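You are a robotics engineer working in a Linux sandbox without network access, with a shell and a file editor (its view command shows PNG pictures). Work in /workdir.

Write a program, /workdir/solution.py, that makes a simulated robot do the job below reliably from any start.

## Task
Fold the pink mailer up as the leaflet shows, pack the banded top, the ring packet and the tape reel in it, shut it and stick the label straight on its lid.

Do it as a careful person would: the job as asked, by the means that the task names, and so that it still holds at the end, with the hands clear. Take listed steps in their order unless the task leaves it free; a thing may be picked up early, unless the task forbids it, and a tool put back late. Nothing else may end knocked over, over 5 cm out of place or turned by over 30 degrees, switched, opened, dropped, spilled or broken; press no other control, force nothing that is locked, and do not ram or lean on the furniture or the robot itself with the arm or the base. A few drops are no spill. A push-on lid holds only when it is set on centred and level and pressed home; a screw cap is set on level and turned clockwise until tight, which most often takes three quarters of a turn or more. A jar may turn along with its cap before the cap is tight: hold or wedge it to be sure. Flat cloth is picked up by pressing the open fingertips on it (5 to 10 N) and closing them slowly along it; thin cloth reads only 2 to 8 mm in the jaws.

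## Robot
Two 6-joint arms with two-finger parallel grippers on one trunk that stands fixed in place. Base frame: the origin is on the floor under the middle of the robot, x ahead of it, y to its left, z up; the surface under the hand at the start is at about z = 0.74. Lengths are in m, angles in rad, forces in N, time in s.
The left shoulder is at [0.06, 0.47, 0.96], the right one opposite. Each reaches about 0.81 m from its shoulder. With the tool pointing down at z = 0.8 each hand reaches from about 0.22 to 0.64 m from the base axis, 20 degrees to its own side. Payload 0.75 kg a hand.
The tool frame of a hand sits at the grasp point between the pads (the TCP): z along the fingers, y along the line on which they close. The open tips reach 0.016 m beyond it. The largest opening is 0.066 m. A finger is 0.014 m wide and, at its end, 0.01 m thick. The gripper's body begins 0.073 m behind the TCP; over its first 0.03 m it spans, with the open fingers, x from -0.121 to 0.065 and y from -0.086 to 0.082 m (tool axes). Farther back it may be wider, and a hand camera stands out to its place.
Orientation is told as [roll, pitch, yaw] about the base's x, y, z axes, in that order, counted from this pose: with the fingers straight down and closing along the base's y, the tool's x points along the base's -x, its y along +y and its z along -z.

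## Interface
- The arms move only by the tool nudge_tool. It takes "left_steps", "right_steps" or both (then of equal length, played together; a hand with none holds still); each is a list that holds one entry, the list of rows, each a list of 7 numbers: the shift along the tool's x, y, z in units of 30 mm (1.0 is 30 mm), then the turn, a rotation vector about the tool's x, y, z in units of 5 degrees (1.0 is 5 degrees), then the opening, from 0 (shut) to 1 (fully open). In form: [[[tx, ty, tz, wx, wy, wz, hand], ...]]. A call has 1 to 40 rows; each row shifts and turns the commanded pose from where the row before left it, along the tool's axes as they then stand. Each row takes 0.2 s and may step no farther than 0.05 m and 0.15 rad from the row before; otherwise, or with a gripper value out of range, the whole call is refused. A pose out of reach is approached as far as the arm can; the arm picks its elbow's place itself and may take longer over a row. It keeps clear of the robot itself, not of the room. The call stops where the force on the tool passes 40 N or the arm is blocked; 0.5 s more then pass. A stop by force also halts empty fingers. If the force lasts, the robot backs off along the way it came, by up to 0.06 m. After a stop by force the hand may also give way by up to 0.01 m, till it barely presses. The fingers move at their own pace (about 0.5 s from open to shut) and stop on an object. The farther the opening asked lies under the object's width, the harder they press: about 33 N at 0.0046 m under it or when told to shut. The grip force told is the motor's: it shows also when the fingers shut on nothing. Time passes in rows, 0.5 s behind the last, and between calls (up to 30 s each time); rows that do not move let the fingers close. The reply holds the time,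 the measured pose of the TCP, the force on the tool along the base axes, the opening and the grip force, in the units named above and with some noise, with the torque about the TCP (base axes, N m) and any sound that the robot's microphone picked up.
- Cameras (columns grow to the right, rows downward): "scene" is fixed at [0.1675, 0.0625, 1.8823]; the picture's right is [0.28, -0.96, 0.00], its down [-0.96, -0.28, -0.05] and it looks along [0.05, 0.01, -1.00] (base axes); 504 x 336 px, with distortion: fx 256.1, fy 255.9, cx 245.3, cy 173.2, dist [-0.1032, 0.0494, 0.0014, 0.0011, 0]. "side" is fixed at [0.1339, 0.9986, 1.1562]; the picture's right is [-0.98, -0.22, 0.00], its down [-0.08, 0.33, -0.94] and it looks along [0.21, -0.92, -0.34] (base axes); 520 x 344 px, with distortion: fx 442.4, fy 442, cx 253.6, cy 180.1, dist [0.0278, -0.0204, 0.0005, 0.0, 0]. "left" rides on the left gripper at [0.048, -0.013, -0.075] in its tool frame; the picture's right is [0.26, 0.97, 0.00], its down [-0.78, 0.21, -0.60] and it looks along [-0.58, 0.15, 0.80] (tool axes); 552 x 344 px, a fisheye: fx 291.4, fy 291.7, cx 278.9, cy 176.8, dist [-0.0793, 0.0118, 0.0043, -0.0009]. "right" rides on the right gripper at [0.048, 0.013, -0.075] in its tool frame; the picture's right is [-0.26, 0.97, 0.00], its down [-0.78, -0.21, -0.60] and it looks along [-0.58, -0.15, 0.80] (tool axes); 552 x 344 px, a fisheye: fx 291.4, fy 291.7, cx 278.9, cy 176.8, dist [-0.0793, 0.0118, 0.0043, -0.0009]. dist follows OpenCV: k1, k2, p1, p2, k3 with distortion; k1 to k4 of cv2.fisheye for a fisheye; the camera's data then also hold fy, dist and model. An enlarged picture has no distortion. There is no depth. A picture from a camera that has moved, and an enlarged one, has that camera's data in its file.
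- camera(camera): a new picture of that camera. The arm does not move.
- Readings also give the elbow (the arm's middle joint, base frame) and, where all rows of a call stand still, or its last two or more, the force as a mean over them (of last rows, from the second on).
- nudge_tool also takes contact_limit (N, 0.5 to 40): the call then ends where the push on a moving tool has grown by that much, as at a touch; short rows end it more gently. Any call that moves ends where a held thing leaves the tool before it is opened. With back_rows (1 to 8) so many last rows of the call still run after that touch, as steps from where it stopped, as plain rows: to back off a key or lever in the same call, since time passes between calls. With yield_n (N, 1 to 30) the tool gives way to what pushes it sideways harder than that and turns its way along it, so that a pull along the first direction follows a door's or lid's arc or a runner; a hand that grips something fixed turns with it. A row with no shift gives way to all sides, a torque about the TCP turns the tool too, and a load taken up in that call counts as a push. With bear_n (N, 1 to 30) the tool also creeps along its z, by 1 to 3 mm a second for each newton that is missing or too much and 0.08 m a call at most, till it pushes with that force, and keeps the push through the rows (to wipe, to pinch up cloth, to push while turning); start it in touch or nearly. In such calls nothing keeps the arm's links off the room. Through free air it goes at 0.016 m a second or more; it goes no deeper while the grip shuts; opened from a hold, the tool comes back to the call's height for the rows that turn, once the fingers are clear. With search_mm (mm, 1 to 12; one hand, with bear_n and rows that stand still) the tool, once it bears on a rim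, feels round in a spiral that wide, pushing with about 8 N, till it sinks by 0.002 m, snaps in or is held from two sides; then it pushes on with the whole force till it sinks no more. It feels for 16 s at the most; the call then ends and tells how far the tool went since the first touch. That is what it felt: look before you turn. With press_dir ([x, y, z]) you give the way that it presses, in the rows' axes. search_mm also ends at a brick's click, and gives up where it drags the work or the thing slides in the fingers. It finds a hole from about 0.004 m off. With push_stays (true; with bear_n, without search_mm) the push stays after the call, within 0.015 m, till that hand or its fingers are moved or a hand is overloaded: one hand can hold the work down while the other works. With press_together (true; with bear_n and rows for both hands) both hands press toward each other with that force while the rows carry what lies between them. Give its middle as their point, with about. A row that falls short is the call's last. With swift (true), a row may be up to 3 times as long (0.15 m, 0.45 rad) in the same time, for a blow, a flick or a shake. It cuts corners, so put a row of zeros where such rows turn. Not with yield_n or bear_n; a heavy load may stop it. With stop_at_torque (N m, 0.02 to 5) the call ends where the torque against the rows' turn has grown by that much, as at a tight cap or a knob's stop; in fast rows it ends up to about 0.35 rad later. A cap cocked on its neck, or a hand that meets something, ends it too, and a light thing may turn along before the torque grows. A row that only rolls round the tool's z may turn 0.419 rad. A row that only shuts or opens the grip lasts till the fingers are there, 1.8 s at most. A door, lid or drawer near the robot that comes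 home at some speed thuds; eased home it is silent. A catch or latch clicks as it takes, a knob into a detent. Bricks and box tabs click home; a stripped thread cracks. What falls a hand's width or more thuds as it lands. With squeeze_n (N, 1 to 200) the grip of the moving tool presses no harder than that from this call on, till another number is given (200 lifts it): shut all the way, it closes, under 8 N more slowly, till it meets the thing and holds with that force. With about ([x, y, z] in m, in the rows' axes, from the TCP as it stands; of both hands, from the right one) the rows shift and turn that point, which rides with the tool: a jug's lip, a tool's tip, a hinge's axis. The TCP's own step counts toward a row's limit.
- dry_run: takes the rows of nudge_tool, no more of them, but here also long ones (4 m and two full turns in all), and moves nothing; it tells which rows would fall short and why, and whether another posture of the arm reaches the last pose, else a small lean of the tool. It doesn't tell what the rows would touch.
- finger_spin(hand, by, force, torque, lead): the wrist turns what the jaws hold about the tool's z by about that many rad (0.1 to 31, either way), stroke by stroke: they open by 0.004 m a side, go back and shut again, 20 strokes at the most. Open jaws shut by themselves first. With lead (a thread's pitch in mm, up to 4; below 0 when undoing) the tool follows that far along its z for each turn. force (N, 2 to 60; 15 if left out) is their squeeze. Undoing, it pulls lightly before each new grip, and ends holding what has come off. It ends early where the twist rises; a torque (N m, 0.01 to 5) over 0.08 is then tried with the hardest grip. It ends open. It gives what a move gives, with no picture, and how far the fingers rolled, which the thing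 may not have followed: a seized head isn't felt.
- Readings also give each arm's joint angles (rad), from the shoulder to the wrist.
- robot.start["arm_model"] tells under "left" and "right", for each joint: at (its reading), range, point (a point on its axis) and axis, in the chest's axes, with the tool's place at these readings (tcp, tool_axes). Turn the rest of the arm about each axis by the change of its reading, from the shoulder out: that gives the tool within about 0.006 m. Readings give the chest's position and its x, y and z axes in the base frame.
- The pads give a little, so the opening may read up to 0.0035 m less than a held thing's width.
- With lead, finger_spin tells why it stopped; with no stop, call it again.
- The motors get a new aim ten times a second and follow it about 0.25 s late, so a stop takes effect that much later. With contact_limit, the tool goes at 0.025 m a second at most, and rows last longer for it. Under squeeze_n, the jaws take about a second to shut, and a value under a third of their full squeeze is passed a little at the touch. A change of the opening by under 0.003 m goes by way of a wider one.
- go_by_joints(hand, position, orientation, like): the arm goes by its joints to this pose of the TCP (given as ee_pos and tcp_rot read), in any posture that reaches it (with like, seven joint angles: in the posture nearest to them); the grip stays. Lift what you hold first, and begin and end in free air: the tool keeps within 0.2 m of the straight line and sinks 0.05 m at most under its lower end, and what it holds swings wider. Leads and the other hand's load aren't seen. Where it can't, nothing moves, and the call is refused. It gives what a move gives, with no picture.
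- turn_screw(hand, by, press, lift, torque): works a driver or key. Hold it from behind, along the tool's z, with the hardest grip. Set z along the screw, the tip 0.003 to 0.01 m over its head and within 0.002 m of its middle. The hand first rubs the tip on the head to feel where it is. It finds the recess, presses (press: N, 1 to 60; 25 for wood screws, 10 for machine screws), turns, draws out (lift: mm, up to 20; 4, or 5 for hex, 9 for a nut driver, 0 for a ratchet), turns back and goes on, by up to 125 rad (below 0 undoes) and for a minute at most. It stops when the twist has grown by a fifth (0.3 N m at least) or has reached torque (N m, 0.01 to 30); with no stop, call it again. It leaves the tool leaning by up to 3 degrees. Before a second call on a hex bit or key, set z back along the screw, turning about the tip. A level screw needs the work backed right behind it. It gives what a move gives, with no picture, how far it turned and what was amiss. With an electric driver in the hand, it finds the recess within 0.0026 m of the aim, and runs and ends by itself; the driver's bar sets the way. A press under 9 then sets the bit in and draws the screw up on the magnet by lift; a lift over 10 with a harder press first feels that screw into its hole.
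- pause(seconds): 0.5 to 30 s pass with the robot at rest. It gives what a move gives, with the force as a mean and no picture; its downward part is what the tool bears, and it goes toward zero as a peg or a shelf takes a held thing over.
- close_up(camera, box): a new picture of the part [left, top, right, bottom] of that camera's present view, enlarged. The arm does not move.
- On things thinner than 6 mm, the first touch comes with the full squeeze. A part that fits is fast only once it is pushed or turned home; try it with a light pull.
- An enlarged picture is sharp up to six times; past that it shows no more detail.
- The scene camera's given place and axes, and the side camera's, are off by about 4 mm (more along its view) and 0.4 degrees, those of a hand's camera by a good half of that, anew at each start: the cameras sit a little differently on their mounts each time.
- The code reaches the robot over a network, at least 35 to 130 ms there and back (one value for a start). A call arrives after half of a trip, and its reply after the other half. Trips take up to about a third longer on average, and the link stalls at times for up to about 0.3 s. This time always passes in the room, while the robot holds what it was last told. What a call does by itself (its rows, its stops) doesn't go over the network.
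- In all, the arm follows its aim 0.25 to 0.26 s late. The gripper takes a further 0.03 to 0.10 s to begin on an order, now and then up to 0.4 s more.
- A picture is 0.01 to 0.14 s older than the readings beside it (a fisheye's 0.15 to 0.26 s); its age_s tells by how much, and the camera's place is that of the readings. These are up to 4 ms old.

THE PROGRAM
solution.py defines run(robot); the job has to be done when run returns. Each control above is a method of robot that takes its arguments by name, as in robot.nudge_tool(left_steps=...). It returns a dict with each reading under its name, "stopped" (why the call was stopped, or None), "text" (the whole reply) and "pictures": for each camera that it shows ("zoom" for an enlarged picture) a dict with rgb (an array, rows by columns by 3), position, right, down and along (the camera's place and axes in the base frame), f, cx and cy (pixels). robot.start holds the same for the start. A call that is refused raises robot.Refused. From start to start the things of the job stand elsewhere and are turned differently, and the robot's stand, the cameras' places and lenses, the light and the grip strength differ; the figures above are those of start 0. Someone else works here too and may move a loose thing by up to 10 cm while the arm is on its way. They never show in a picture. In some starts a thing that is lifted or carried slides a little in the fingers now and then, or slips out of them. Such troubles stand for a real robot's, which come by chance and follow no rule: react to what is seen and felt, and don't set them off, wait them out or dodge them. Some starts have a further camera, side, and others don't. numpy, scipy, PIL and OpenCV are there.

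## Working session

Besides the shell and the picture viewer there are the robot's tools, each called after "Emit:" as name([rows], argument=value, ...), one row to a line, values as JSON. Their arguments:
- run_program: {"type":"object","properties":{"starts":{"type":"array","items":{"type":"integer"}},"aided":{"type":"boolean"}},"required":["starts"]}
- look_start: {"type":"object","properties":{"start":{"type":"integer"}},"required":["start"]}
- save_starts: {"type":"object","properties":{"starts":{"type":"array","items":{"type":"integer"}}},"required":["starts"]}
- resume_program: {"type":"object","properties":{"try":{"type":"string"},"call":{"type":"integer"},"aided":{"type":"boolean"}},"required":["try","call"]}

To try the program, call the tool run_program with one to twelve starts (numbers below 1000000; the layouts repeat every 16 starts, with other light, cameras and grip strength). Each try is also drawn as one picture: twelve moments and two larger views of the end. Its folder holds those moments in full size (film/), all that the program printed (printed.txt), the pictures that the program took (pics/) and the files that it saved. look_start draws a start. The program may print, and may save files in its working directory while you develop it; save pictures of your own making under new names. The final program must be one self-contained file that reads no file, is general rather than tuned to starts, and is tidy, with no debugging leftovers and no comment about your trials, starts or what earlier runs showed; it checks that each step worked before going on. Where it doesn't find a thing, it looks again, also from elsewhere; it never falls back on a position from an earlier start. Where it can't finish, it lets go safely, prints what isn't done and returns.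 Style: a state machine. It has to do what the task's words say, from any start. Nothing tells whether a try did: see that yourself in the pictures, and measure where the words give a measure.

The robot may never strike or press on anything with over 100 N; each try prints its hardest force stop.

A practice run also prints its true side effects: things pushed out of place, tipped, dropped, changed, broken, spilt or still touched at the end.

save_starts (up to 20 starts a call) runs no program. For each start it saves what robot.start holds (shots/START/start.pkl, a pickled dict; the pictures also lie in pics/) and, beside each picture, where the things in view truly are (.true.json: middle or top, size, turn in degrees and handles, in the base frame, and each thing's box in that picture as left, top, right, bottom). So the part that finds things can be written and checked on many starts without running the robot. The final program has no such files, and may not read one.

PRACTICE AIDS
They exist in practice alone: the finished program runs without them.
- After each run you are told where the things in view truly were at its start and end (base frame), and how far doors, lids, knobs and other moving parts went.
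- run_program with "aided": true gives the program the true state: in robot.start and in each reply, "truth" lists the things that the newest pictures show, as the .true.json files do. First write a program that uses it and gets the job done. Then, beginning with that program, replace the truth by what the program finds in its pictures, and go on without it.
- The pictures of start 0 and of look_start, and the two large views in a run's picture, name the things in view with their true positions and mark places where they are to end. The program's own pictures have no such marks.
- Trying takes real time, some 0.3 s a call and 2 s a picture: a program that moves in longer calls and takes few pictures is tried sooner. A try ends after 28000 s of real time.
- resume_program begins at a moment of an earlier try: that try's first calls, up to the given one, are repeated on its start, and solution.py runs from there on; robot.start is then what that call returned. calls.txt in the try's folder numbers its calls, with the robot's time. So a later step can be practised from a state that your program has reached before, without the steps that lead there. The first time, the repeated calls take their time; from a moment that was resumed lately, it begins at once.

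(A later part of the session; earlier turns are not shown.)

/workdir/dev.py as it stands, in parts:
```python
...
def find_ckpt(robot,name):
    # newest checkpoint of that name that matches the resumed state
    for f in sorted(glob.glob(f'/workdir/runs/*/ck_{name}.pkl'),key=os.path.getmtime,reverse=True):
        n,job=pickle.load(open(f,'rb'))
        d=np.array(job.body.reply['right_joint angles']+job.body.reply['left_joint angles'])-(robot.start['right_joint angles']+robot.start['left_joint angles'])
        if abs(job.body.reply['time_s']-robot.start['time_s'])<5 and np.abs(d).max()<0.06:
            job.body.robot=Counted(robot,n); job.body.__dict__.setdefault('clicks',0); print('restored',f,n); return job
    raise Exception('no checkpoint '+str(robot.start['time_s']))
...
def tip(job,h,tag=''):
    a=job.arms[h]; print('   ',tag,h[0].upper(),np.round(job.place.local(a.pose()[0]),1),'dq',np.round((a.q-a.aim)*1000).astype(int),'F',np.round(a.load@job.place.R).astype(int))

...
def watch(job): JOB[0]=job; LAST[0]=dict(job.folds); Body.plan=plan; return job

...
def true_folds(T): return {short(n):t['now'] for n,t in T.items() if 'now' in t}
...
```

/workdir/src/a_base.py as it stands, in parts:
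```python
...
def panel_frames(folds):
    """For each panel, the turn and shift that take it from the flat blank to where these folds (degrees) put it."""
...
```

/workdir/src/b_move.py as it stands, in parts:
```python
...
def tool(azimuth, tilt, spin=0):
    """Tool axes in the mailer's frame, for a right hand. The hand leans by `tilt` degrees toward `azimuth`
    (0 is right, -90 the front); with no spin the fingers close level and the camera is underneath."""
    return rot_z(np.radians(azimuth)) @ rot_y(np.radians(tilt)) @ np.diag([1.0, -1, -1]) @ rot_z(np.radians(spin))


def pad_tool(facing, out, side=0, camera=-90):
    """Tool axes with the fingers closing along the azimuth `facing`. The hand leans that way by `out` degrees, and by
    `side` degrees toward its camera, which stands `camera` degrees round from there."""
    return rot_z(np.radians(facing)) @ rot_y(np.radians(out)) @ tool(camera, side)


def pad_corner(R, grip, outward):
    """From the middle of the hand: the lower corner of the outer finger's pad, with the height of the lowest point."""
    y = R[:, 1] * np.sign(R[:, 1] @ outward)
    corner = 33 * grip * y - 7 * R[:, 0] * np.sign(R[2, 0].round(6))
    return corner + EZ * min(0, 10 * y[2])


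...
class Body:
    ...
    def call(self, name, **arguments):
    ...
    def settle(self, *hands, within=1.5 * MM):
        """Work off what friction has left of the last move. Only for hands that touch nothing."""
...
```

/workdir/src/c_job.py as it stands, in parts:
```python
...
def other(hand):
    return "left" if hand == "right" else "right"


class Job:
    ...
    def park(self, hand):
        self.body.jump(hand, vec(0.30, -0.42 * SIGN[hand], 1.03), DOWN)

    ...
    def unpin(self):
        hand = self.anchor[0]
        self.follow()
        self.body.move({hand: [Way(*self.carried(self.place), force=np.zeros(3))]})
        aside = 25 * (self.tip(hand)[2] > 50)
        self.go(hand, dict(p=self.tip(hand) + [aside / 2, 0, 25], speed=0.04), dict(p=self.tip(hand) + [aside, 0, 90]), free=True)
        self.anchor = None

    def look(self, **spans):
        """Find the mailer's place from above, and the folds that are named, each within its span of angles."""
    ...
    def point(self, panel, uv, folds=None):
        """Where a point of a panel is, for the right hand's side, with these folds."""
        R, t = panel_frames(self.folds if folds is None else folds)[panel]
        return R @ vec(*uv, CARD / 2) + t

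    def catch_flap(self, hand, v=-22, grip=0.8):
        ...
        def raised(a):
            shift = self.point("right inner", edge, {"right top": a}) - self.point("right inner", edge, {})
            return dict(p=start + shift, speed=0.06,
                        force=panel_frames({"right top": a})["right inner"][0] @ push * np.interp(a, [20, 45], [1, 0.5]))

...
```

```bash
cd /workdir; for s in 16 17 18 19 20 22 23 24 25 26 27 30; do echo "=== $s"; grep -E "FAILED|edge|click|MOVED|STOP|wide|calibrated|seen|width|True|False|hover|label" runs/090_start$s/notes.txt | cut -c1-230; done
```

```text
=== 16
calibrated 11 2.02 [ 0.255  0.003 -0.426] [array([ 3.9,  3.2, -0.1, -0. ]), array([ 4. ,  3.5,  0. , -0.3])]
  edge -8.7 0.0
  edge 1.2 1.8
  wide 0.61 [-6.3  0.9  0. ]
  wide 0.47 [ 6.3 -0.9  0. ]
  [223] heard: click
  click True
  wide 0.68 [ 8.3 -4.1  0. ]
  wide 0.65 [-6.  -4.5  3. ]
  edge -1.1 1.2
  wide 0.65 [-3.  -2.2  0. ]
  edge -12.0 0.0
  edge -1.0 1.4
  [280] heard: click
  click True
  wide 0.71 [-3.9 -8.1  0. ]
  seen banded top [0.396 0.37  1.484] [0.395 0.37  1.484] 0.92
  width 0.0489
  [298] MOVED banded top [0.399, 0.374, 0.757] 297 [0.399, 0.376, 0.89] -94.0 0
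  [299] MOVED banded top [0.399, 0.376, 0.89] 298 [0.355, 0.038, 0.866] -90.0 20
  [302] MOVED banded top [0.354, 0.036, 0.867] 301 [0.38, 0.035, 0.787] -90.0 20
  [305] MOVED banded top [0.381, 0.035, 0.787] 304 [0.383, 0.035, 0.751] -90.0 0
banded top True
  seen ring packet [0.306 0.48  3.054] [0.306 0.482 3.072] 0.94
  width 0.0402
  [314] MOVED ring packet [0.309, 0.485, 0.748] 313 [0.307, 0.485, 0.88] 175.0 0
  [315] MOVED ring packet [0.307, 0.485, 0.88] 314 [0.347, 0.159, 0.872] -2.0 12
  [316] MOVED ring packet [0.347, 0.159, 0.872] 315 [0.36, 0.036, 0.859] -3.0 11
  [320] MOVED ring packet [0.361, 0.034, 0.863] 319 [0.38, 0.033, 0.769] -2.0 2
ring packet True
=== 17
calibrated 12 0.81 [0.309 0.047 0.267] [array([ 4. ,  3.3,  0.5, -0.3]), array([ 3.9,  3.4,  0.5, -0. ])]
  seen tape reel [0.264 0.294 0.   ] [0.263 0.294 0.   ] 0.67
  width 0.0485
  [53] MOVED tape reel [0.263, 0.292, 0.75] 52 [0.262, 0.293, 0.891] 1.0 4
  [54] MOVED tape reel [0.262, 0.293, 0.891] 53 [0.295, 0.392, 0.762] 1.0 4
  edge -8.2 0.0
  edge -0.3 0.6
  edge -3.6 0.6
  [138] STOP stopped in row 4 (right hand): the held thing left the tool; the commanded pose is now the measured one
  wide 0.58 [-2.9  3.9  0. ]
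  wide 0.45 [10.   1.3 -3. ]
  [239] heard: click
  click True
  wide 0.73 [0. 0. 0.]
  edge -2.3 1.3
  [282] heard: click
  click True
  seen banded top [0.448 0.562 2.862] [0.448 0.564 2.862] 0.81
  width 0.0491
  [300] MOVED banded top [0.451, 0.559, 0.748] 299 [0.451, 0.558, 0.891] 163.0 0
  [301] MOVED banded top [0.451, 0.558, 0.891] 300 [0.341, 0.066, 0.864] 89.0 20
  [305] MOVED banded top [0.341, 0.067, 0.865] 304 [0.37, 0.066, 0.787] 89.0 20
  [308] MOVED banded top [0.37, 0.066, 0.787] 307 [0.374, 0.066, 0.751] 88.0 0
banded top True
  seen ring packet [0.35  0.444 1.431] [0.348 0.442 1.431] 0.9
  width 0.0401
  [316] MOVED ring packet [0.35, 0.44, 0.757] 315 [0.351, 0.44, 0.889] -98.0 0
  [317] MOVED ring packet [0.351, 0.44, 0.889] 316 [0.347, 0.064, 0.867] 179.0 12
  [319] MOVED ring packet [0.348, 0.064, 0.868] 318 [0.369, 0.063, 0.772] 179.0 12
ring packet True
  seen tape reel [0.296 0.394 0.   ] [0.294 0.394 0.   ] 0.92
  width 0.048
  [330] MOVED tape reel [0.296, 0.392, 0.758] 329 [0.296, 0.392, 0.891] 1.0 3
  [331] MOVED tape reel [0.296, 0.392, 0.891] 330 [0.348, 0.065, 0.869] -45.0 12
  [333] MOVED tape reel [0.349, 0.064, 0.869] 332 [0.367, 0.065, 0.789] -45.0 13
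tape reel True
  [396] MOVED banded top [0.373, 0.065, 0.751] 395 [0.391, 0.059, 0.751] 93.0 0
  [396] MOVED ring packet [0.37, 0.063, 0.768] 395 [0.388, 0.056, 0.768] -177.0 0
  [396] MOVED tape reel [0.367, 0.065, 0.784] 395 [0.385, 0.058, 0.784] -41.0 0
True
  wide 0.7 [10.9 -9.5  6. ]
  wide 0.7 [ 2.1 -2.9  0. ]
  label [ 0.336 -0.302 -0.017] [ 0.338 -0.303 -0.035] 0.42929521203041077
  [418] MOVED label [0.329, -0.308, 0.815] 417 [0.33, -0.312, 0.889] -93.0 34
  [419] MOVED banded top [0.389, 0.063, 0.751] 418 [0.394, 0.109, 0.751] 85.0 0
  [419] MOVED ring packet [0.386, 0.06, 0.768] 418 [0.39, 0.107, 0.768] 175.0 0
  [419] MOVED tape reel [0.384, 0.062, 0.784] 418 [0.388, 0.108, 0.784] -49.0 0
  [419] MOVED label [0.33, -0.312, 0.889] 418 [0.372, 0.026, 0.853] 89.0 100
FAILED in label AttributeError("'function' object has no attribute 'n'") ['File "/workdir/stages.py", line 81, in whole', 'File "/workdir/stages.py", line 63, in label', 'File "/workdir/src/c_job.py", line 724, in lay_label']
=== 18
calibrated 12 1.31 [ 0.25  -0.001  0.45 ] [array([ 3.7,  3.5, -0.1,  0.6]), array([ 3.6,  3.1,  0.2, -0.6])]
  edge -7.8 0.0
  edge -8.2 0.0
  edge -1.1 1.4
  edge -6.4 0.0
  edge -0.6 1.3
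  edge -7.7 0.0
  edge -0.8 1.1
FAILED in lifted Trouble('the left side flap could not be lifted') ['File "/workdir/stages.py", line 81, in whole', 'File "/workdir/stages.py", line 3, in lifted', 'File "/workdir/src/c_job.py", line 276, in lift_walls', 'File "/w
=== 19
calibrated 12 1.02 [ 0.333 -0.014 -0.605] [array([ 3.3,  3.5,  0.3, -0.1]), array([3.7, 3.5, 0.7, 0.4])]
  edge -7.6 0.0
  edge 1.3 1.9
  [120] STOP stopped in row 4 (right hand): the held thing left the tool; the commanded pose is now the measured one
  wide 0.63 [-3.7 -2.5  0. ]
  wide 0.49 [ 9.9  1.1 -3. ]
  click False
  edge -1.3 1.4
  [257] STOP stopped in row 25 (right hand): the held thing left the tool; the commanded pose is now the measured one
  [265] heard: click
  click True
  seen banded top [0.424 0.352 1.571] [0.426 0.354 1.571] 0.92
  width 0.0486
  [281] MOVED banded top [0.422, 0.354, 0.757] 280 [0.423, 0.355, 0.891] -91.0 0
  [282] MOVED banded top [0.423, 0.355, 0.891] 281 [0.332, 0.048, 0.865] -89.0 20
  [283] MOVED banded top [0.332, 0.048, 0.865] 282 [0.361, 0.05, 0.788] -89.0 20
  [286] MOVED banded top [0.361, 0.049, 0.788] 285 [0.363, 0.049, 0.751] -89.0 0
banded top True
  seen ring packet [0.44  0.488 0.   ] [0.444 0.491 3.089] 0.93
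  width 0.0401
  [294] MOVED ring packet [0.439, 0.491, 0.748] 293 [0.441, 0.491, 0.892] -4.0 0
  [295] MOVED ring packet [0.441, 0.491, 0.892] 294 [0.32, 0.17, 0.88] -179.0 11
  [296] MOVED ring packet [0.32, 0.17, 0.88] 295 [0.339, 0.048, 0.867] -179.0 11
  [299] MOVED ring packet [0.338, 0.046, 0.865] 298 [0.359, 0.046, 0.771] -179.0 10
ring packet True
  seen tape reel [0.278 0.338 0.   ] [0.279 0.34  0.   ] 0.94
  width 0.048
  [311] MOVED tape reel [0.275, 0.341, 0.757] 310 [0.275, 0.34, 0.889] -94.0 1
  [312] MOVED tape reel [0.275, 0.34, 0.889] 311 [0.34, 0.047, 0.868] -123.0 12
  [315] MOVED tape reel [0.34, 0.047, 0.869] 314 [0.36, 0.048, 0.785] -123.0 3
tape reel True
  [324] heard: click
True
  label [ 0.334 -0.324  0.017] [ 0.333 -0.325  0.   ] 0.43527767062187195
  [394] MOVED label [0.324, -0.325, 0.815] 393 [0.319, -0.329, 0.892] -90.0 34
  [395] MOVED label [0.319, -0.329, 0.892] 394 [0.351, 0.025, 0.839] -92.0 22
  hover [-0.381 -4.913 -0.022] 87
  hover [ 0.094 -0.161 -0.026] 67
  [400] MOVED label [0.357, 0.025, 0.838] 399 [0.357, 0.027, 0.826] -93.0 18
  label [ 1.853 -0.293 -0.001]
     label-lid [23.  1.  1.] yaw 1.0 tilt 3 [0.811, 0.816] lid 100.5 back 82.3 n 419 419
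== checkpoint label: call 419, t=885.5
=== 20
calibrated 12 0.81 [ 0.297 -0.067 -0.396] [array([3.9, 3.2, 0.5, 0.2]), array([ 4. ,  3.7,  0.6, -0.7])]
  edge -9.5 0.0
  edge 0.2 1.7
  [119] STOP stopped in row 4 (right hand): the held thing left the tool; the commanded pose is now the measured one
  wide 0.7 [-7.2 -2.   0. ]
  wide 0.63 [0. 0. 0.]
FAILED in ears Trouble('a hand cannot follow its path') ['File "/workdir/src/c_job.py", line 33, in go', 'File "/workdir/src/b_move.py", line 128, in move', 'File "/workdir/dev.py", line 75, in plan', 'File "/workdir/src/b_move.py
=== 22
calibrated 12 0.82 [ 0.384 -0.029 -0.619] [array([ 3.8,  3.4,  0.5, -0.1]), array([ 3.6,  3.7,  0.2, -0.2])]
  edge 0.3 0.8
  edge -7.0 0.0
  edge 0.7 1.0
  edge -0.7 1.3
  [150] STOP stopped in row 3 (right hand): the held thing left the tool; the commanded pose is now the measured one
  wide 0.7 [-4.7 -0.3  0. ]
  wide 0.65 [0. 0. 0.]
  [245] heard: click
  click True
  edge -1.2 1.0
  [278] heard: click
  click True
  seen banded top [0.476 0.336 1.361] [0.477 0.331 1.344] 0.9
  width 0.0488
  [295] MOVED banded top [0.479, 0.328, 0.757] 294 [0.482, 0.327, 0.893] -102.0 0
  [296] MOVED banded top [0.482, 0.327, 0.893] 295 [0.337, 0.012, 0.865] -90.0 20
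  [297] MOVED banded top [0.337, 0.012, 0.865] 296 [0.366, 0.01, 0.787] -90.0 20
  [300] MOVED banded top [0.366, 0.009, 0.787] 299 [0.37, 0.009, 0.751] -90.0 0
banded top True
  seen ring packet [0.412 0.376 1.222] [0.409 0.37  1.152] 0.92
  width 0.0398
  [308] MOVED ring packet [0.414, 0.368, 0.757] 307 [0.415, 0.367, 0.892] -114.0 1
  [309] MOVED ring packet [0.415, 0.367, 0.892] 308 [0.345, 0.007, 0.868] 179.0 12
  [310] MOVED ring packet [0.345, 0.007, 0.868] 309 [0.367, 0.007, 0.773] 179.0 12
ring packet True
  seen tape reel [0.33  0.352 0.   ] [0.329 0.346 0.   ] 0.94
  width 0.048
  [321] MOVED tape reel [0.333, 0.344, 0.759] 320 [0.335, 0.343, 0.892] -107.0 6
  [322] MOVED tape reel [0.335, 0.343, 0.892] 321 [0.347, 0.007, 0.871] -152.0 13
  [326] MOVED tape reel [0.346, 0.009, 0.869] 325 [0.363, 0.008, 0.789] -152.0 13
tape reel True
  [363] MOVED banded top [0.375, 0.006, 0.751] 362 [0.36, 0.014, 0.752] -80.0 0
  [363] MOVED ring packet [0.373, 0.003, 0.768] 362 [0.359, 0.011, 0.768] -171.0 0
  [363] MOVED tape reel [0.366, 0.005, 0.784] 362 [0.352, 0.012, 0.784] -144.0 0
  [371] MOVED banded top [0.36, 0.014, 0.751] 370 [0.351, 0.029, 0.751] -78.0 0
  [371] MOVED ring packet [0.359, 0.012, 0.768] 370 [0.35, 0.026, 0.768] -169.0 0
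  [371] MOVED tape reel [0.352, 0.012, 0.784] 370 [0.343, 0.026, 0.784] -142.0 0
  [375] MOVED tape reel [0.339, 0.026, 0.784] 374 [0.372, 0.018, 0.784] -145.0 0
  [378] MOVED ring packet [0.349, 0.015, 0.768] 377 [0.339, 0.022, 0.768] -174.0 0
  [378] MOVED tape reel [0.372, 0.018, 0.784] 377 [0.362, 0.025, 0.784] -147.0 0
  wide 0.57 [-23.4  14.9   0. ]
  [386] MOVED banded top [0.341, 0.025, 0.751] 385 [0.365, 0.014, 0.751] -83.0 0
  [386] MOVED ring packet [0.339, 0.022, 0.768] 385 [0.363, 0.011, 0.768] -174.0 0
  [386] MOVED tape reel [0.362, 0.025, 0.784] 385 [0.385, 0.014, 0.784] -146.0 0
True
  wide 0.32 [25.5 -4.9  0. ]
  wide 0.5 [-12.6   2.4   0. ]
  label [ 0.33 -0.37  0.  ] [ 0.333 -0.371  0.   ] 0.4456614553928375
  [407] MOVED label [0.324, -0.375, 0.815] 406 [0.324, -0.381, 0.889] -92.0 34
  [408] MOVED banded top [0.37, 0.016, 0.751] 407 [0.364, 0.066, 0.751] -83.0 0
  [408] MOVED ring packet [0.368, 0.013, 0.768] 407 [0.362, 0.063, 0.768] -174.0 0
  [408] MOVED tape reel [0.389, 0.016, 0.784] 407 [0.383, 0.065, 0.784] -146.0 0
  [408] MOVED label [0.324, -0.381, 0.889] 407 [0.388, -0.029, 0.849] 96.0 96
FAILED in label AttributeError("'function' object has no attribute 'n'") ['File "/workdir/stages.py", line 81, in whole', 'File "/workdir/stages.py", line 63, in label', 'File "/workdir/src/c_job.py", line 724, in lay_label']
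=== 23
calibrated 12 0.89 [ 0.33  -0.062 -0.387] [array([4. , 3.4, 0.4, 0.3]), array([3.8, 3. , 0.7, 0.1])]
  edge 0.9 1.8
  edge 1.3 1.7
  edge 1.0 1.4
FAILED in lifted Trouble('the left side flap could not be lifted') ['File "/workdir/stages.py", line 81, in whole', 'File "/workdir/stages.py", line 3, in lifted', 'File "/workdir/src/c_job.py", line 276, in lift_walls', 'File "/w
=== 24
calibrated 12 0.98 [0.302 0.01  0.473] [array([3.8, 3.7, 0.5, 0.3]), array([4.1, 3.2, 0.6, 0.1])]
  edge 1.1 1.3
  edge -8.0 0.0
  edge 0.9 1.2
  [135] STOP stopped in row 4 (right hand): the held thing left the tool; the commanded pose is now the measured one
  wide 0.54 [-3.   3.7  0. ]
  wide 0.46 [ 9.9  1.7 -3. ]
  [231] heard: click
  click True
  wide 0.37 [0. 0. 0.]
  edge -3.9 0.9
  edge -1.2 0.8
  edge -1.4 1.5
FAILED in raised2 Trouble('the right side flap could not be lifted') ['File "/workdir/stages.py", line 81, in whole', 'File "/workdir/stages.py", line 33, in raised2', 'File "/workdir/src/c_job.py", line 421, in raise_side', 'File
=== 25
calibrated 12 1.16 [0.363 0.087 0.137] [array([3.3, 3.7, 0.2, 0.5]), array([3.6, 2.9, 0.5, 0.1])]
  edge -0.9 1.2
  edge -1.1 1.5
  edge -9.0 0.0
  edge -1.3 1.2
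  [143] STOP stopped in row 13 (right hand): the force on the tool passed its limit at 43 N (the readings are from after the stop); the commanded pose is now the measured one
FAILED in back Stopped('stopped in row 13 (right hand): the force on the tool passed its limit at 43 N (the readings are from after the stop); the commanded pose is now the measured one') ['File "/workdir/src/c_job.py", line 312, 
=== 26
calibrated 12 1.03 [0.324 0.056 0.363] [array([3.7, 3.4, 0.5, 0.1]), array([3.7, 3.4, 0.3, 0.1])]
  edge 1.2 0.4
  edge 0.5 1.1
  edge 0.2 1.2
  edge 0.3 1.0
FAILED in lifted Trouble('the left side flap could not be lifted') ['File "/workdir/stages.py", line 81, in whole', 'File "/workdir/stages.py", line 3, in lifted', 'File "/workdir/src/c_job.py", line 276, in lift_walls', 'File "/w
=== 27
calibrated 12 0.81 [ 0.351 -0.079 -0.509] [array([3.6, 3.9, 0.4, 0.1]), array([3.9, 3.6, 0.5, 0.4])]
  edge -8.5 0.0
  edge 1.1 1.2
  [123] STOP stopped in row 4 (right hand): the held thing left the tool; the commanded pose is now the measured one
  wide 0.59 [-6.1 -1.   0. ]
  wide 0.54 [6.1 1.  0. ]
  [149] STOP stopped in row 4 (right hand): the force on the tool passed its limit at 40 N (the readings are from after the stop); the commanded pose is now the measured one
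FAILED in walls Stopped('stopped in row 4 (right hand): the force on the tool passed its limit at 40 N (the readings are from after the stop); the commanded pose is now the measured one') ['File "/workdir/stages.py", line 12, in w
=== 30
calibrated 12 1.0 [0.321 0.047 0.362] [array([3.8, 3.3, 0.7, 0. ]), array([3.6, 3.7, 0.5, 0.1])]
  seen tape reel [0.264 0.298 0.   ] [0.262 0.297 0.   ] 0.75
  width 0.0482
  [53] MOVED tape reel [0.261, 0.297, 0.75] 52 [0.26, 0.297, 0.89] -71.0 3
  [54] MOVED tape reel [0.26, 0.297, 0.89] 53 [0.291, 0.394, 0.761] -71.0 3
  edge -7.9 0.0
  edge 0.4 0.7
  [124] STOP stopped in row 29 (right hand): the held thing left the tool; the commanded pose is now the measured one
  [128] STOP stopped in row 4 (right hand): the held thing left the tool; the commanded pose is now the measured one
  [220] heard: click
  click True
  edge -1.7 1.2
  edge -4.8 0.6
  edge -5.5 1.2
FAILED in raised2 Trouble('the right side flap could not be lifted') ['File "/workdir/stages.py", line 81, in whole', 'File "/workdir/stages.py", line 33, in raised2', 'File "/workdir/src/c_job.py", line 421, in raise_side', 'File
```

```bash
cd /workdir; for s in 23 18; do cat runs/090_start$s/notes.txt | cut -c1-200; done; sed -n 62,85p runs/090_start23/log.txt; ls runs/090_start23; ls runs/090_start23/pics | head -50 | tr '\n' ' '
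```

```text
calibrated 12 0.89 [ 0.33  -0.062 -0.387] [array([4. , 3.4, 0.4, 0.3]), array([3.8, 3. , 0.7, 0.1])]
  room -0.316 0.239 -0.036 ['banded top', 'ring packet', 'tape reel'] []
  look [-0.  0.  0.] 0.99 {}
[49]   :   | box [-3 -1  1] yaw 0.2 tilt 0
  square [-29.6  26.1  22.2]
  look [ 4.7 -2.2 -1.7] 0.98 {}
[54]   : L[-89 -43 40] e[0 0 0] F[-1 0 -6] w0 R[85 34 40] e[0 1 0] F[-2 1 -5] w0  | box [-3 -1  2] yaw 0.2 tilt 0
  square [-4.7  2.2  3.2]
  look [ 0.9 -0.9 -0.4] 0.97 {}
[59]   : L[-95 -7 41] e[1 0 1] F[ 0 -1 -5] w0 R[94 6 40] e[0 1 0] F[ 0 0 -5] w0  | box [-3 -1  1] yaw 0.4 tilt 0
  square [-0.9  0.9  0.4]
== checkpoint start: call 59, t=89.8
  look [ 0.5  0.5 -0. ] 0.98 {}
[65]   :   | box [-2  0  1] yaw 0.5 tilt 0
  edge 0.9 1.8
  look [ 0.4  0.4 -0. ] 0.98 {}
[78]   :   | box [-3 -1  1] yaw 0.5 tilt 0
  edge 1.3 1.7
  look [0.3 0.3 0.1] 0.98 {}
[91]   :   | box [-3 -1  1] yaw 0.4 tilt 0
  edge 1.0 1.4
FAILED in lifted Trouble('the left side flap could not be lifted') ['File "/workdir/stages.py", line 81, in whole', 'File "/workdir/stages.py", line 3, in lifted', 'File "/workdir/src/c_job.py", line 
[103] 01 failed:   | box [-3  0  1] yaw 0.4 tilt 0
calibrated 12 1.31 [ 0.25  -0.001  0.45 ] [array([ 3.7,  3.5, -0.1,  0.6]), array([ 3.6,  3.1,  0.2, -0.6])]
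  room -0.31 0.263 -0.012 ['banded top', 'ring packet', 'tape reel'] []
  look [-0.  -0.1  0. ] 0.98 {}
[49]   :   | box [ 1 -4  1] yaw 0.2 tilt 0
  square [ 49.9 -10.4 -25.8]
  look [ 6.  -4.   0.1] 0.98 {}
[54]   : L[-72 71 40] e[ 1 -1 0] F[ 1 0 -5] w0 R[100 -12 38] e[ 1 -1 -2] F[ 1 0 -6] w0  | box [ 3 -3  2] yaw -0.2 tilt 0
  square [-6.   4.  -5.2]
  look [-1.2  1.   0.8] 0.96 {}
[59]   : L[-93 11 38] e[ 0 0 -2] F[-1 0 -5] w0 R[95 -9 39] e[ 0 0 -1] F[ 0 0 -6] w0  | box [ 3 -3  2] yaw 0.2 tilt 0
  square [ 1.2 -1.  -0.8]
== checkpoint start: call 59, t=88.6
  look [ 0.7  1.2 -0.1] 0.98 {}
[66]   :   | box [ 2 -2  1] yaw 0.3 tilt 0
  edge -7.8 0.0
  edge -8.2 0.0
  edge -1.1 1.4
  look [ 0.3  0.1 -0. ] 0.98 {}
[84]   :   | box [ 2 -3  1] yaw 0.3 tilt 0
  edge -6.4 0.0
  edge -0.6 1.3
  look [0.2 0.1 0. ] 0.98 {}
[98]   :   | box [ 2 -3  1] yaw 0.3 tilt 0
  edge -7.7 0.0
  edge -0.8 1.1
FAILED in lifted Trouble('the left side flap could not be lifted') ['File "/workdir/stages.py", line 81, in whole', 'File "/workdir/stages.py", line 3, in lifted', 'File "/workdir/src/c_job.py", line 
[114] 01 failed:   | box [ 2 -3  1] yaw 0.3 tilt 0
83 nudge_tool t=127.7 l p[280 187 768] F[ 0  1 -5] w52.3 r p[281 -42 758] F[-3 -6 21] w0.0
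84 nudge_tool t=131.9 l p[281 178 773] F[ 2  6 -5] w54.0 r p[281 -43 758] F[-4 -6 22] w0.0
85 nudge_tool t=134.5 l p[281 192 785] F[ 0 -2  3] w52.5 r p[281 -42 758] F[-2 -6 20] w0.0
86 nudge_tool t=135.5 l p[282 183 768] F[ 1 -2  3] w52.5 r p[281 -42 758] F[-3 -7 20] w0.0
87 nudge_tool t=138.0 l p[280 138 821] F[ 2 -3 -5] w52.5 r p[281 -42 758] F[-3 -6 20] w0.0
88 nudge_tool t=140.6 l p[282 159 806] F[1 0 1] w0.1 r p[281 -42 758] F[-3 -6 20] w0.0
89 nudge_tool t=142.4 l p[283 188 855] F[ 5 -4 -4] w53.0 r p[281 -42 758] F[-3 -6 20] w0.0
90 go_by_joints t=144.3 l p[ 296  422 1041] F[ 1  0 -4] w53.0 r p[281 -42 758] F[-3 -6 20] w0.0
92 go_by_joints t=146.3 l p[283 185 851] F[ 0 -1  3] w53.0 r p[281 -42 758] F[-3 -4 19] w0.0
93 nudge_tool t=148.1 l p[280 187 769] F[0 1 3] w53.0 r p[281 -42 758] F[-3 -5 19] w0.0
94 nudge_tool t=152.3 l p[281 178 774] F[ 2  6 -4] w54.4 r p[282 -42 758] F[-3 -6 21] w0.0
95 nudge_tool t=154.9 l p[281 193 784] F[ 1 -1  3] w53.1 r p[281 -42 758] F[-2 -5 20] w0.0
96 nudge_tool t=155.9 l p[281 184 768] F[ 1 -1  4] w53.1 r p[282 -42 758] F[-3 -5 19] w0.0
97 nudge_tool t=158.3 l p[280 138 821] F[ 2 -3 -5] w53.1 r p[282 -42 758] F[-2 -5 20] w0.0
98 nudge_tool t=161.1 l p[280 159 806] F[ 0 -1  2] w0.0 r p[282 -42 758] F[-3 -5 20] w0.0
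99 nudge_tool t=163.1 l p[281 188 856] F[ 5 -5 -5] w52.7 r p[282 -42 758] F[-2 -5 19] w0.0
100 go_by_joints t=165.0 l p[ 295  422 1042] F[ 1 -1 -4] w52.7 r p[282 -42 758] F[-3 -5 20] w0.0
calls.txt
ck_start.pkl
film
film.png
log.txt
notes.txt
pics
printed.txt
s01_failed_scene.pkl
s01_failed_scene.png
s01_failed_side.png
solution.py
000_left.json 000_left.png 000_right.json 000_right.png 000_scene.json 000_scene.png 000_side.json 000_side.png 016_scene.json 016_scene.png 017_zoom.json 017_zoom.png 020_left.json 020_left.png 023_left.json 023_left.png 025_left.json 025_left.png 028_left.json 028_left.png 030_left.json 030_left.png 032_left.json 032_left.png 037_right.json 037_right.png 039_right.json 039_right.png 043_right.json 043_right.png 045_right.json 045_right.png 048_right.json 048_right.png 050_right.json 050_right.png 054_zoom.json 054_zoom.png 058_zoom.json 058_zoom.png 060_zoom.json 060_zoom.png 067_zoom.json 067_zoom.png 073_zoom.json 073_zoom.png 080_zoom.json 080_zoom.png 097_zoom.json 097_zoom.png 
```

```bash
cd /workdir; cat > ex1.py <<'E'
from stages import *
def edge(job,h):
    f=true_folds(job.body.robot.truth); R,t=panel_frames({k:f.get(k,0) for k in (h+' outer',h+' top',h+' inner')})[h+' inner']
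    e=R@vec(SIGN[h]*232.8,0,CARD/2)+t
    return 'o%.1f t%.1f i%.1f'%tuple(f.get(h+k,-9) for k in (' outer',' top',' inner')),abs(e[0]),e[2]
def trial(job,hand,theta,N,grip=0.85,top=10,rows=10,down=2,counter=0):
    self=job; v=-22
    arm, ed, R, push = self.arms[hand], (232.8, v), pad_tool(0, theta), -N * EX
    start = vec(*ed, -1) - pad_corner(R, grip, EX)
    def raised(a):
        shift = self.point("right inner", ed, {"right top": a}) - self.point("right inner", ed, {})
        return dict(p=start + shift, speed=0.06, force=panel_frames({"right top": a})["right inner"][0] @ push)
    def tell(tag):
        s,u,w=edge(job,hand); c=job.tip(hand)+(start-vec(*ed,-1))*-1
        print('   %-6s %s edge u%.1f w%.1f | low u%.1f w%.1f d%.1f dw%.1f F%s'%(tag,s,u,w,c[0],c[2],c[2]-w,(arm.width-unloaded)/MM,np.round(arm.load).astype(int)))
    print('trial',hand,theta,N,top,rows,down,counter)
    self.go(hand, dict(p=start + [8, 0, 10], R=R, grip=grip), free=True)
    self.body.settle(hand); unloaded=arm.width
    self.go(hand, dict(p=start + 8 * EX, speed=0.02), dict(force=-down * EZ)); tell('down')
    self.go(hand, dict(p=start - 2 * EX, force=push - down * EZ, rows=3)); tell('push')
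    self.go(hand, dict(p=start + [-2, 0, 7], force=push, rows=rows), raised(top)); tell('up')
    for t in (0.5,2): self.body.call('pause',seconds=t); tell('wait')
    self.go(hand, dict(p=start + [12, 0, 20], force=0 * EZ)); tell('off')
def run(robot):
    sys.stdout=open('notes.txt','w',buffering=1)
    job=watch(find_ckpt(robot,'start')); job.nocheck=True
    job.park('left'); job.pin("right", vec(0, -15, 6), tool(0, 33), 0, 14); job.look()
    job.fly('left', vec(215, -22, 90), pad_tool(0, 8))
    for a in [(8,7),(8,7),(4,7),(4,7),(4,11),(8,11),(4,4)]: trial(job,'left',*a)
    trial(job,'left',4,7,rows=3); trial(job,'left',4,7,down=6)
E
cat > solution.py <<'E'
import sys; sys.path.insert(0,'/workdir')
from ex1 import run
E
python -c "import ex1"; grep checkpoint runs/090_start{23,26,18}/notes.txt
```

```text
runs/090_start23/notes.txt:== checkpoint start: call 59, t=89.8
runs/090_start26/notes.txt:== checkpoint start: call 54, t=81.3
runs/090_start18/notes.txt:== checkpoint start: call 59, t=88.6
```

Emit:
resume_program(try="090_start23", call=59, aided=true)

```text
start 23: the program ran to its end; ended at 202 s after 75 calls; force stops 0; side effects: order box is still touched; picture: runs/091_start23/film.png
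truly, at the start (base frame, m): pink mailer middle [0.33, -0.059, 0.741], turned -112.0 degrees; banded top middle [0.418, 0.318, 0.757], turned -94.0 degrees; pink mailer inside top [0.333, -0.061, 0.743], turned -112.0 degrees; ring packet middle [0.347, 0.348, 0.757], turned -106.0 degrees; tape reel middle [0.271, 0.314, 0.757], turned -98.0 degrees; label middle [0.274, -0.375, 0.815], turned -90.0 degrees; pink mailer right outer wall middle [0.285, -0.171, 0.741], turned to -0.0 degrees (shut 90.0, open 0.0); pink mailer right back ear middle [0.37, -0.185, 0.741], turned to 0.0 degrees (shut 90.0, open 0.0); pink mailer back wall middle [0.409, -0.091, 0.741], turned to -0.0 degrees (shut 90.0, open 0.0); pink mailer left inner wall middle [0.403, 0.126, 0.741], turned to 0.0 degrees (shut 90.0, open 0.0); pink mailer right wall top middle [0.271, -0.208, 0.741], turned to 0.0 degrees (shut 90.0, open 0.0); small green board middle [0.349, 0.328, 0.744], turned -98.0 degrees; pink mailer right front ear middle [0.214, -0.123, 0.741], turned to -0.0 degrees (shut 90.0, open 0.0); pink mailer front wall middle [0.25, -0.028, 0.741], turned to -0.0 degrees (shut 90.0, open 0.0); pink mailer left wall top middle [0.388, 0.089, 0.741], turned to 0.0 degrees (shut 90.0, open 0.0); pink mailer right lid wing middle [0.449, -0.213, 0.741], turned to 0.0 degrees (shut 90.0, open 0.0)
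truly, at the end (base frame, m): pink mailer middle [0.305, -0.031, 0.741], turned -90.0 degrees; banded top middle [0.418, 0.318, 0.757], turned -94.0 degrees; pink mailer inside top [0.309, -0.031, 0.743], turned -90.0 degrees; ring packet middle [0.347, 0.348, 0.757], turned -106.0 degrees; tape reel middle [0.271, 0.314, 0.757], turned -98.0 degrees; label middle [0.274, -0.375, 0.815], turned -90.0 degrees; pink mailer left inner wall middle [0.306, 0.168, 0.743], turned to 0.9 degrees (shut 90.0, open 0.0); pink mailer front wall middle [0.22, -0.031, 0.742], turned to 0.1 degrees (shut 90.0, open 0.0); pink mailer left wall top middle [0.305, 0.129, 0.742], turned to 0.8 degrees (shut 90.0, open 0.0); pink mailer back wall middle [0.39, -0.032, 0.741], turned to -0.0 degrees (shut 90.0, open 0.0); pink mailer left outer wall middle [0.305, 0.089, 0.741], turned to 0.0 degrees (shut 90.0, open 0.0); pink mailer right outer wall middle [0.304, -0.151, 0.742], turned to 0.0 degrees (shut 90.0, open 0.0); pink mailer right front ear middle [0.22, -0.132, 0.742], turned to 0.0 degrees (shut 90.0, open 0.0); pink mailer left front ear middle [0.221, 0.071, 0.742], turned to 0.0 degrees (shut 90.0, open 0.0); pink mailer right back ear middle [0.388, -0.133, 0.742], turned to 0.1 degrees (shut 90.0, open 0.0); pink mailer right wall top middle [0.304, -0.191, 0.742], turned to 0.1 degrees (shut 90.0, open 0.0)
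truly, parts that move: pink mailer right outer wall turns from 90 (shut) to 0 (open) degrees: -0 at the start, -0 to -0 on the way, 0 at the end; pink mailer right back ear turns from 90 (shut) to 0 (open) degrees: 0 at the start, 0 to 0.1 on the way, 0.1 at the end; pink mailer back wall turns from 90 (shut) to 0 (open) degrees: -0 at the start, -0 to -0 on the way, -0 at the end; pink mailer left inner wall turns from 90 (shut) to 0 (open) degrees: 0 at the start, 0 to 5.4 on the way, 0.9 at the end; pink mailer right wall top turns from 90 (shut) to 0 (open) degrees: 0 at the start, 0 to 0.1 on the way, 0.1 at the end; pink mailer right front ear turns from 90 (shut) to 0 (open) degrees: -0 at the start, -0 to -0 on the way, 0 at the end; pink mailer front wall turns from 90 (shut) to 0 (open) degrees: -0 at the start, -0 to 0.1 on the way, 0.1 at the end; pink mailer left wall top turns from 90 (shut) to 0 (open) degrees: 0 at the start, 0 to 5.3 on the way, 0.8 at the end
```

```bash
cd /workdir; cat runs/091*/notes.txt
```

```text
restored /workdir/runs/090_start23/ck_start.pkl 59
  look [ 3.4  3.2 -0.6] 0.98 {}
trial left 8 7 10 10 2 0
   down   o0.0 t0.1 i0.0 edge u232.8 w1.5 | low u240.4 w-0.3 d-1.8 dw0.0 F[-1  1 14]
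   push   o0.0 t0.1 i0.0 edge u232.8 w1.5 | low u238.8 w-0.3 d-1.8 dw2.6 F[-6 21 19]
   up     o0.0 t0.9 i0.9 edge u232.8 w3.6 | low u224.1 w14.0 d10.3 dw0.1 F[-1  0 -5]
   wait   o0.0 t0.9 i0.9 edge u232.8 w3.6 | low u223.9 w14.7 d11.1 dw0.1 F[-1  0 -6]
   wait   o0.0 t0.9 i0.9 edge u232.8 w3.6 | low u223.2 w15.1 d11.5 dw0.1 F[ 1 -1 -5]
   off    o0.0 t0.9 i0.9 edge u232.8 w3.6 | low u244.0 w19.2 d15.5 dw0.1 F[ 5 -5 -6]
trial left 8 7 10 10 2 0
   down   o0.0 t0.9 i0.9 edge u232.8 w3.6 | low u241.5 w-0.1 d-3.8 dw0.7 F[-4  5 15]
   push   o0.0 t0.9 i0.9 edge u232.8 w3.6 | low u239.2 w-0.3 d-3.9 dw2.4 F[-6 20 19]
   up     o0.0 t4.4 i4.5 edge u231.9 w12.7 | low u232.8 w9.7 d-2.9 dw1.8 F[ 4  4 -6]
   wait   o0.0 t4.6 i4.7 edge u231.9 w13.2 | low u232.5 w10.5 d-2.7 dw1.7 F[ 4  4 -5]
   wait   o0.0 t4.8 i4.8 edge u231.8 w13.6 | low u232.9 w10.8 d-2.7 dw1.3 F[ 4  4 -6]
   off    o0.0 t0.5 i0.7 edge u232.8 w2.9 | low u243.6 w19.6 d16.7 dw0.3 F[ 5 -5 -5]
trial left 4 7 10 10 2 0
   down   o0.0 t0.5 i0.7 edge u232.8 w2.9 | low u240.3 w-0.2 d-3.1 dw0.6 F[-3  4 12]
   push   o0.0 t0.5 i0.6 edge u232.8 w2.7 | low u233.7 w-0.4 d-3.1 dw1.4 F[-4 14  9]
   up     o0.0 t4.3 i4.6 edge u231.9 w12.7 | low u233.0 w9.5 d-3.2 dw1.7 F[ 3  3 -6]
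   wait   o0.1 t5.1 i5.0 edge u231.7 w14.5 | low u231.8 w12.1 d-2.4 dw0.8 F[ 1  6 -4]
   wait   o0.0 t5.3 i5.4 edge u231.6 w14.9 | low u232.0 w12.4 d-2.5 dw1.3 F[ 0  6 -4]
   off    o0.0 t0.6 i0.7 edge u232.8 w3.0 | low u243.5 w20.0 d17.0 dw-0.3 F[ 4 -5 -4]
trial left 4 7 10 10 2 0
   down   o0.0 t0.6 i0.7 edge u232.8 w3.0 | low u238.9 w0.3 d-2.7 dw0.0 F[-3  4 11]
   push   o0.0 t0.6 i0.7 edge u232.8 w3.0 | low u234.9 w-0.1 d-3.1 dw1.8 F[-4 16 13]
   up     o0.0 t4.4 i4.5 edge u231.9 w12.7 | low u232.5 w9.7 d-3.0 dw1.7 F[ 5  4 -6]
   wait   o0.0 t4.8 i5.0 edge u231.8 w13.8 | low u232.0 w10.8 d-3.0 dw1.7 F[ 4  4 -5]
   wait   o0.0 t5.0 i5.2 edge u231.7 w14.3 | low u232.0 w11.4 d-2.9 dw1.5 F[ 3  5 -5]
   off    o0.0 t0.6 i0.7 edge u232.8 w3.0 | low u242.7 w20.9 d17.9 dw0.2 F[ 3 -3 -5]
trial left 4 11 10 10 2 0
   down   o0.0 t0.6 i0.7 edge u232.8 w3.0 | low u240.7 w-0.5 d-3.5 dw0.2 F[-6  6 12]
   push   o0.0 t0.5 i0.6 edge u232.8 w2.7 | low u232.5 w0.1 d-2.7 dw2.1 F[-4 18 12]
   up     o-0.0 t4.2 i4.5 edge u232.0 w12.4 | low u231.8 w9.7 d-2.7 dw1.9 F[ 3  9 -5]
   wait   o-0.0 t4.4 i4.8 edge u231.9 w13.0 | low u231.8 w10.1 d-2.9 dw1.9 F[ 2  8 -5]
   wait   o-0.0 t4.6 i5.0 edge u231.8 w13.5 | low u231.3 w10.9 d-2.7 dw1.9 F[ 2 10 -5]
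   off    o0.0 t0.6 i0.7 edge u232.8 w3.0 | low u243.3 w19.2 d16.1 dw-0.2 F[ 4 -5 -5]
trial left 8 11 10 10 2 0
   down   o0.0 t0.6 i0.7 edge u232.8 w3.0 | low u241.8 w0.0 d-3.0 dw0.8 F[ 0  3 19]
   push   o0.0 t0.6 i0.7 edge u232.8 w3.0 | low u238.0 w-0.2 d-3.2 dw2.9 F[-8 23 22]
   up     o0.0 t4.2 i4.5 edge u232.0 w12.4 | low u232.4 w9.4 d-3.0 dw2.1 F[ 3  7 -6]
   wait   o0.0 t4.4 i4.6 edge u231.9 w12.8 | low u232.4 w10.1 d-2.7 dw2.1 F[ 4  7 -5]
   wait   o0.0 t4.5 i4.8 edge u231.9 w13.2 | low u232.0 w10.8 d-2.3 dw1.8 F[ 3  7 -4]
   off    o0.0 t0.5 i0.7 edge u232.8 w2.9 | low u244.0 w18.6 d15.7 dw-0.1 F[ 4 -5 -5]
trial left 4 4 10 10 2 0
   down   o0.0 t0.5 i0.7 edge u232.8 w2.9 | low u240.1 w-0.2 d-3.1 dw0.8 F[-6  7 14]
   push   o0.0 t0.5 i0.7 edge u232.8 w2.9 | low u239.8 w-0.9 d-3.7 dw2.2 F[-6 18 16]
   up     o1.9 t2.5 i2.3 edge u232.3 w12.4 | low u232.5 w10.4 d-2.1 dw1.6 F[ 4  0 -6]
   wait   o1.9 t2.7 i2.5 edge u232.2 w12.9 | low u233.1 w10.0 d-3.0 dw1.6 F[ 4  1 -4]
   wait   o1.9 t2.8 i2.6 edge u232.2 w13.2 | low u233.0 w10.7 d-2.5 dw1.5 F[ 3  1 -6]
   off    o0.0 t0.8 i0.9 edge u232.8 w3.5 | low u243.3 w19.1 d15.6 dw0.4 F[ 3 -6 -6]
trial left 4 7 10 3 2 0
   down   o0.0 t0.8 i0.9 edge u232.8 w3.5 | low u238.8 w0.4 d-3.2 dw0.2 F[-3  4 12]
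   push   o0.0 t0.8 i0.9 edge u232.8 w3.5 | low u237.1 w-0.1 d-3.6 dw2.2 F[-6 20 16]
   up     o0.0 t4.5 i4.6 edge u231.9 w12.9 | low u232.4 w10.0 d-2.9 dw1.5 F[ 4  3 -5]
   wait   o0.0 t4.7 i4.7 edge u231.8 w13.3 | low u232.2 w10.4 d-2.9 dw1.2 F[ 5  3 -4]
   wait   o0.0 t4.8 i4.8 edge u231.8 w13.6 | low u232.0 w10.4 d-3.1 dw1.1 F[ 5  4 -6]
   off    o0.0 t0.7 i0.8 edge u232.8 w3.3 | low u243.7 w18.4 d15.1 dw-0.1 F[ 4 -5 -6]
trial left 4 7 10 10 6 0
   down   o0.0 t0.7 i0.8 edge u232.8 w3.3 | low u240.3 w-0.2 d-3.5 dw0.5 F[-6  8 18]
   push   o0.0 t0.4 i0.7 edge u232.8 w2.7 | low u239.3 w-0.9 d-3.6 dw2.5 F[-8 20 22]
   up     o1.9 t2.0 i1.8 edge u232.4 w11.2 | low u232.3 w8.9 d-2.3 dw1.4 F[ 3  5 -6]
   wait   o1.9 t2.0 i1.9 edge u232.4 w11.3 | low u232.7 w9.3 d-2.0 dw1.3 F[ 4  4 -6]
   wait   o1.9 t2.2 i2.0 edge u232.3 w11.7 | low u232.8 w9.3 d-2.4 dw1.3 F[ 3  4 -5]
   off    o0.0 t0.8 i0.9 edge u232.8 w3.5 | low u244.5 w19.3 d15.8 dw0.2 F[ 5 -6 -5]
```

```bash
cd /workdir; cat > ex1.py <<'E'
from stages import *
def edge(job,h):
    f=true_folds(job.body.robot.truth); R,t=panel_frames({k:f.get(k,0) for k in (h+' outer',h+' top',h+' inner')})[h+' inner']
    e=R@vec(SIGN[h]*232.8,0,CARD/2)+t
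    return 'o%.1f t%.1f i%.1f'%tuple(f.get(h+k,-9) for k in (' outer',' top',' inner')),abs(e[0]),e[2]
def trial(job,hand,theta,N,mode,grip=0.85,top=12,rows=10,down=0,speed=0.06):
    self=job; v=-22
    arm, ed, R, push = self.arms[hand], (232.8, v), pad_tool(0, theta), -N * EX
    start = vec(*ed, -1) - pad_corner(R, grip, EX)
    def raised(a):
        shift = self.point("right inner", ed, {"right top": a}) - self.point("right inner", ed, {})
        return dict(p=start + shift, speed=speed, force=panel_frames({"right top": a})["right inner"][0] @ push* np.interp(a, [20, 45], [1, 0.5]))
    def tell(tag):
        s,u,w=edge(job,hand); c=job.tip(hand)+(start-vec(*ed,-1))*-1
        print('   %-6s %s edge u%.1f w%.1f | low u%.1f w%.1f d%.1f dw%.1f F%s'%(tag,s,u,w,c[0],c[2],c[2]-w,(arm.width-unloaded)/MM,np.round(arm.load).astype(int)))
        return w
    print('trial',hand,theta,N,mode,speed)
    self.go(hand, dict(p=start + [6, 0, 10], R=R, grip=grip), free=True)
    self.body.settle(hand); unloaded=arm.width
    self.go(hand, dict(p=start + 6 * EX, speed=0.02), dict(force=-down * EZ)); tell('down')
    self.go(hand, dict(p=start - 2 * EX, force=push - down * EZ, rows=3)); tell('push')
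    self.go(hand, dict(p=start + [-2, 0, 7], force=push, rows=rows), raised(top))
    if tell('up')>8:
        if mode=='one': self.go(hand, *[raised(a) for a in np.linspace(18, 48, 5)],free=True); w=tell('48')
        else:
            for a in (17,22,30,39,48):
                self.go(hand,raised(a)); w=tell(str(a))
                if w<8: break
    self.go(hand,dict(p=job.tip(hand) + [26, 0, 0], force=0 * EZ), dict(p=start + [14, 0, 25]), free=True)
    return tell('off')>10
def run(robot):
    sys.stdout=open('notes.txt','w',buffering=1)
    job=watch(find_ckpt(robot,'start')); job.nocheck=True
    for hand in HANDS:
        job.park(hand); job.pin(other(hand), vec(0, -15, 6), tool(0, 33), 0, 14); job.look()
        job.fly(hand, vec(215, -22, 90), pad_tool(0, 8))
        for a,k in ([((8,7,'one'),{})]*2 if hand=='left' else [])+[((4,7,'steps'),dict(speed=0.02))]*3+[((4,11,'steps'),dict(speed=0.02))]:
            if trial(job,hand,*a,**k): break
        job.unpin(); job.park('left'); job.park('right')
E
python -c "import ex1"
```

```text
(no output)
```

Emit:
resume_program(try="090_start23", call=59, aided=true)

```text
start 23: the program ran to its end; ended at 198 s after 75 calls; force stops 0; side effects: none; picture: runs/092_start23/film.png
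truly, at the start (base frame, m): pink mailer middle [0.33, -0.059, 0.741], turned -112.0 degrees; banded top middle [0.418, 0.318, 0.757], turned -94.0 degrees; pink mailer inside top [0.333, -0.061, 0.743], turned -112.0 degrees; ring packet middle [0.347, 0.348, 0.757], turned -106.0 degrees; tape reel middle [0.271, 0.314, 0.757], turned -98.0 degrees; label middle [0.274, -0.375, 0.815], turned -90.0 degrees; pink mailer right outer wall middle [0.285, -0.171, 0.741], turned to -0.0 degrees (shut 90.0, open 0.0); pink mailer right back ear middle [0.37, -0.185, 0.741], turned to 0.0 degrees (shut 90.0, open 0.0); pink mailer back wall middle [0.409, -0.091, 0.741], turned to -0.0 degrees (shut 90.0, open 0.0); pink mailer left inner wall middle [0.403, 0.126, 0.741], turned to 0.0 degrees (shut 90.0, open 0.0); pink mailer right wall top middle [0.271, -0.208, 0.741], turned to 0.0 degrees (shut 90.0, open 0.0); small green board middle [0.349, 0.328, 0.744], turned -98.0 degrees; pink mailer right front ear middle [0.214, -0.123, 0.741], turned to -0.0 degrees (shut 90.0, open 0.0); pink mailer front wall middle [0.25, -0.028, 0.741], turned to -0.0 degrees (shut 90.0, open 0.0); pink mailer left wall top middle [0.388, 0.089, 0.741], turned to 0.0 degrees (shut 90.0, open 0.0); pink mailer right lid wing middle [0.449, -0.213, 0.741], turned to 0.0 degrees (shut 90.0, open 0.0)
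truly, at the end (base frame, m): pink mailer middle [0.305, -0.033, 0.742], turned -90.0 degrees; banded top middle [0.418, 0.318, 0.757], turned -94.0 degrees; pink mailer inside top [0.309, -0.033, 0.743], turned -90.0 degrees; ring packet middle [0.347, 0.348, 0.757], turned -106.0 degrees; tape reel middle [0.271, 0.314, 0.757], turned -98.0 degrees; label middle [0.274, -0.375, 0.815], turned -90.0 degrees; label feeder middle [0.315, -0.375, 0.777], turned -90.0 degrees; small green board middle [0.349, 0.328, 0.744], turned -98.0 degrees; pink mailer right inner wall middle [0.304, -0.232, 0.742], turned to -0.4 degrees (shut 90.0, open 0.0); pink mailer right wall top middle [0.304, -0.193, 0.742], turned to -0.4 degrees (shut 90.0, open 0.0); pink mailer left inner wall middle [0.307, 0.165, 0.75], turned to 5.1 degrees (shut 90.0, open 0.0); pink mailer right outer wall middle [0.304, -0.153, 0.742], turned to 0.4 degrees (shut 90.0, open 0.0); skirt on a hanger middle [0.498, -0.775, 1.092], turned -178.0 degrees; pink mailer right back ear middle [0.388, -0.135, 0.742], turned to 0.1 degrees (shut 90.0, open 0.0); pink mailer right front ear middle [0.221, -0.134, 0.742], turned to 0.0 degrees (shut 90.0, open 0.0); pink mailer left wall top middle [0.307, 0.127, 0.742], turned to 7.6 degrees (shut 90.0, open 0.0)
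truly, parts that move: pink mailer right outer wall turns from 90 (shut) to 0 (open) degrees: -0 at the start, -0 to 5.4 on the way, 0.4 at the end; pink mailer right back ear turns from 90 (shut) to 0 (open) degrees: 0 at the start, 0 to 0.1 on the way, 0.1 at the end; pink mailer back wall turns from 90 (shut) to 0 (open) degrees: -0 at the start, -0 to -0 on the way, -0 at the end; pink mailer left inner wall turns from 90 (shut) to 0 (open) degrees: 0 at the start, 0 to 20.8 on the way, 5.1 at the end; pink mailer right wall top turns from 90 (shut) to 0 (open) degrees: 0 at the start, -0.8 to 14 on the way, -0.4 at the end; pink mailer right front ear turns from 90 (shut) to 0 (open) degrees: -0 at the start, -0 to -0 on the way, 0 at the end; pink mailer front wall turns from 90 (shut) to 0 (open) degrees: -0 at the start, -0 to -0 on the way, 0 at the end; pink mailer left wall top turns from 90 (shut) to 0 (open) degrees: 0 at the start, 0 to 26.1 on the way, 7.6 at the end
```

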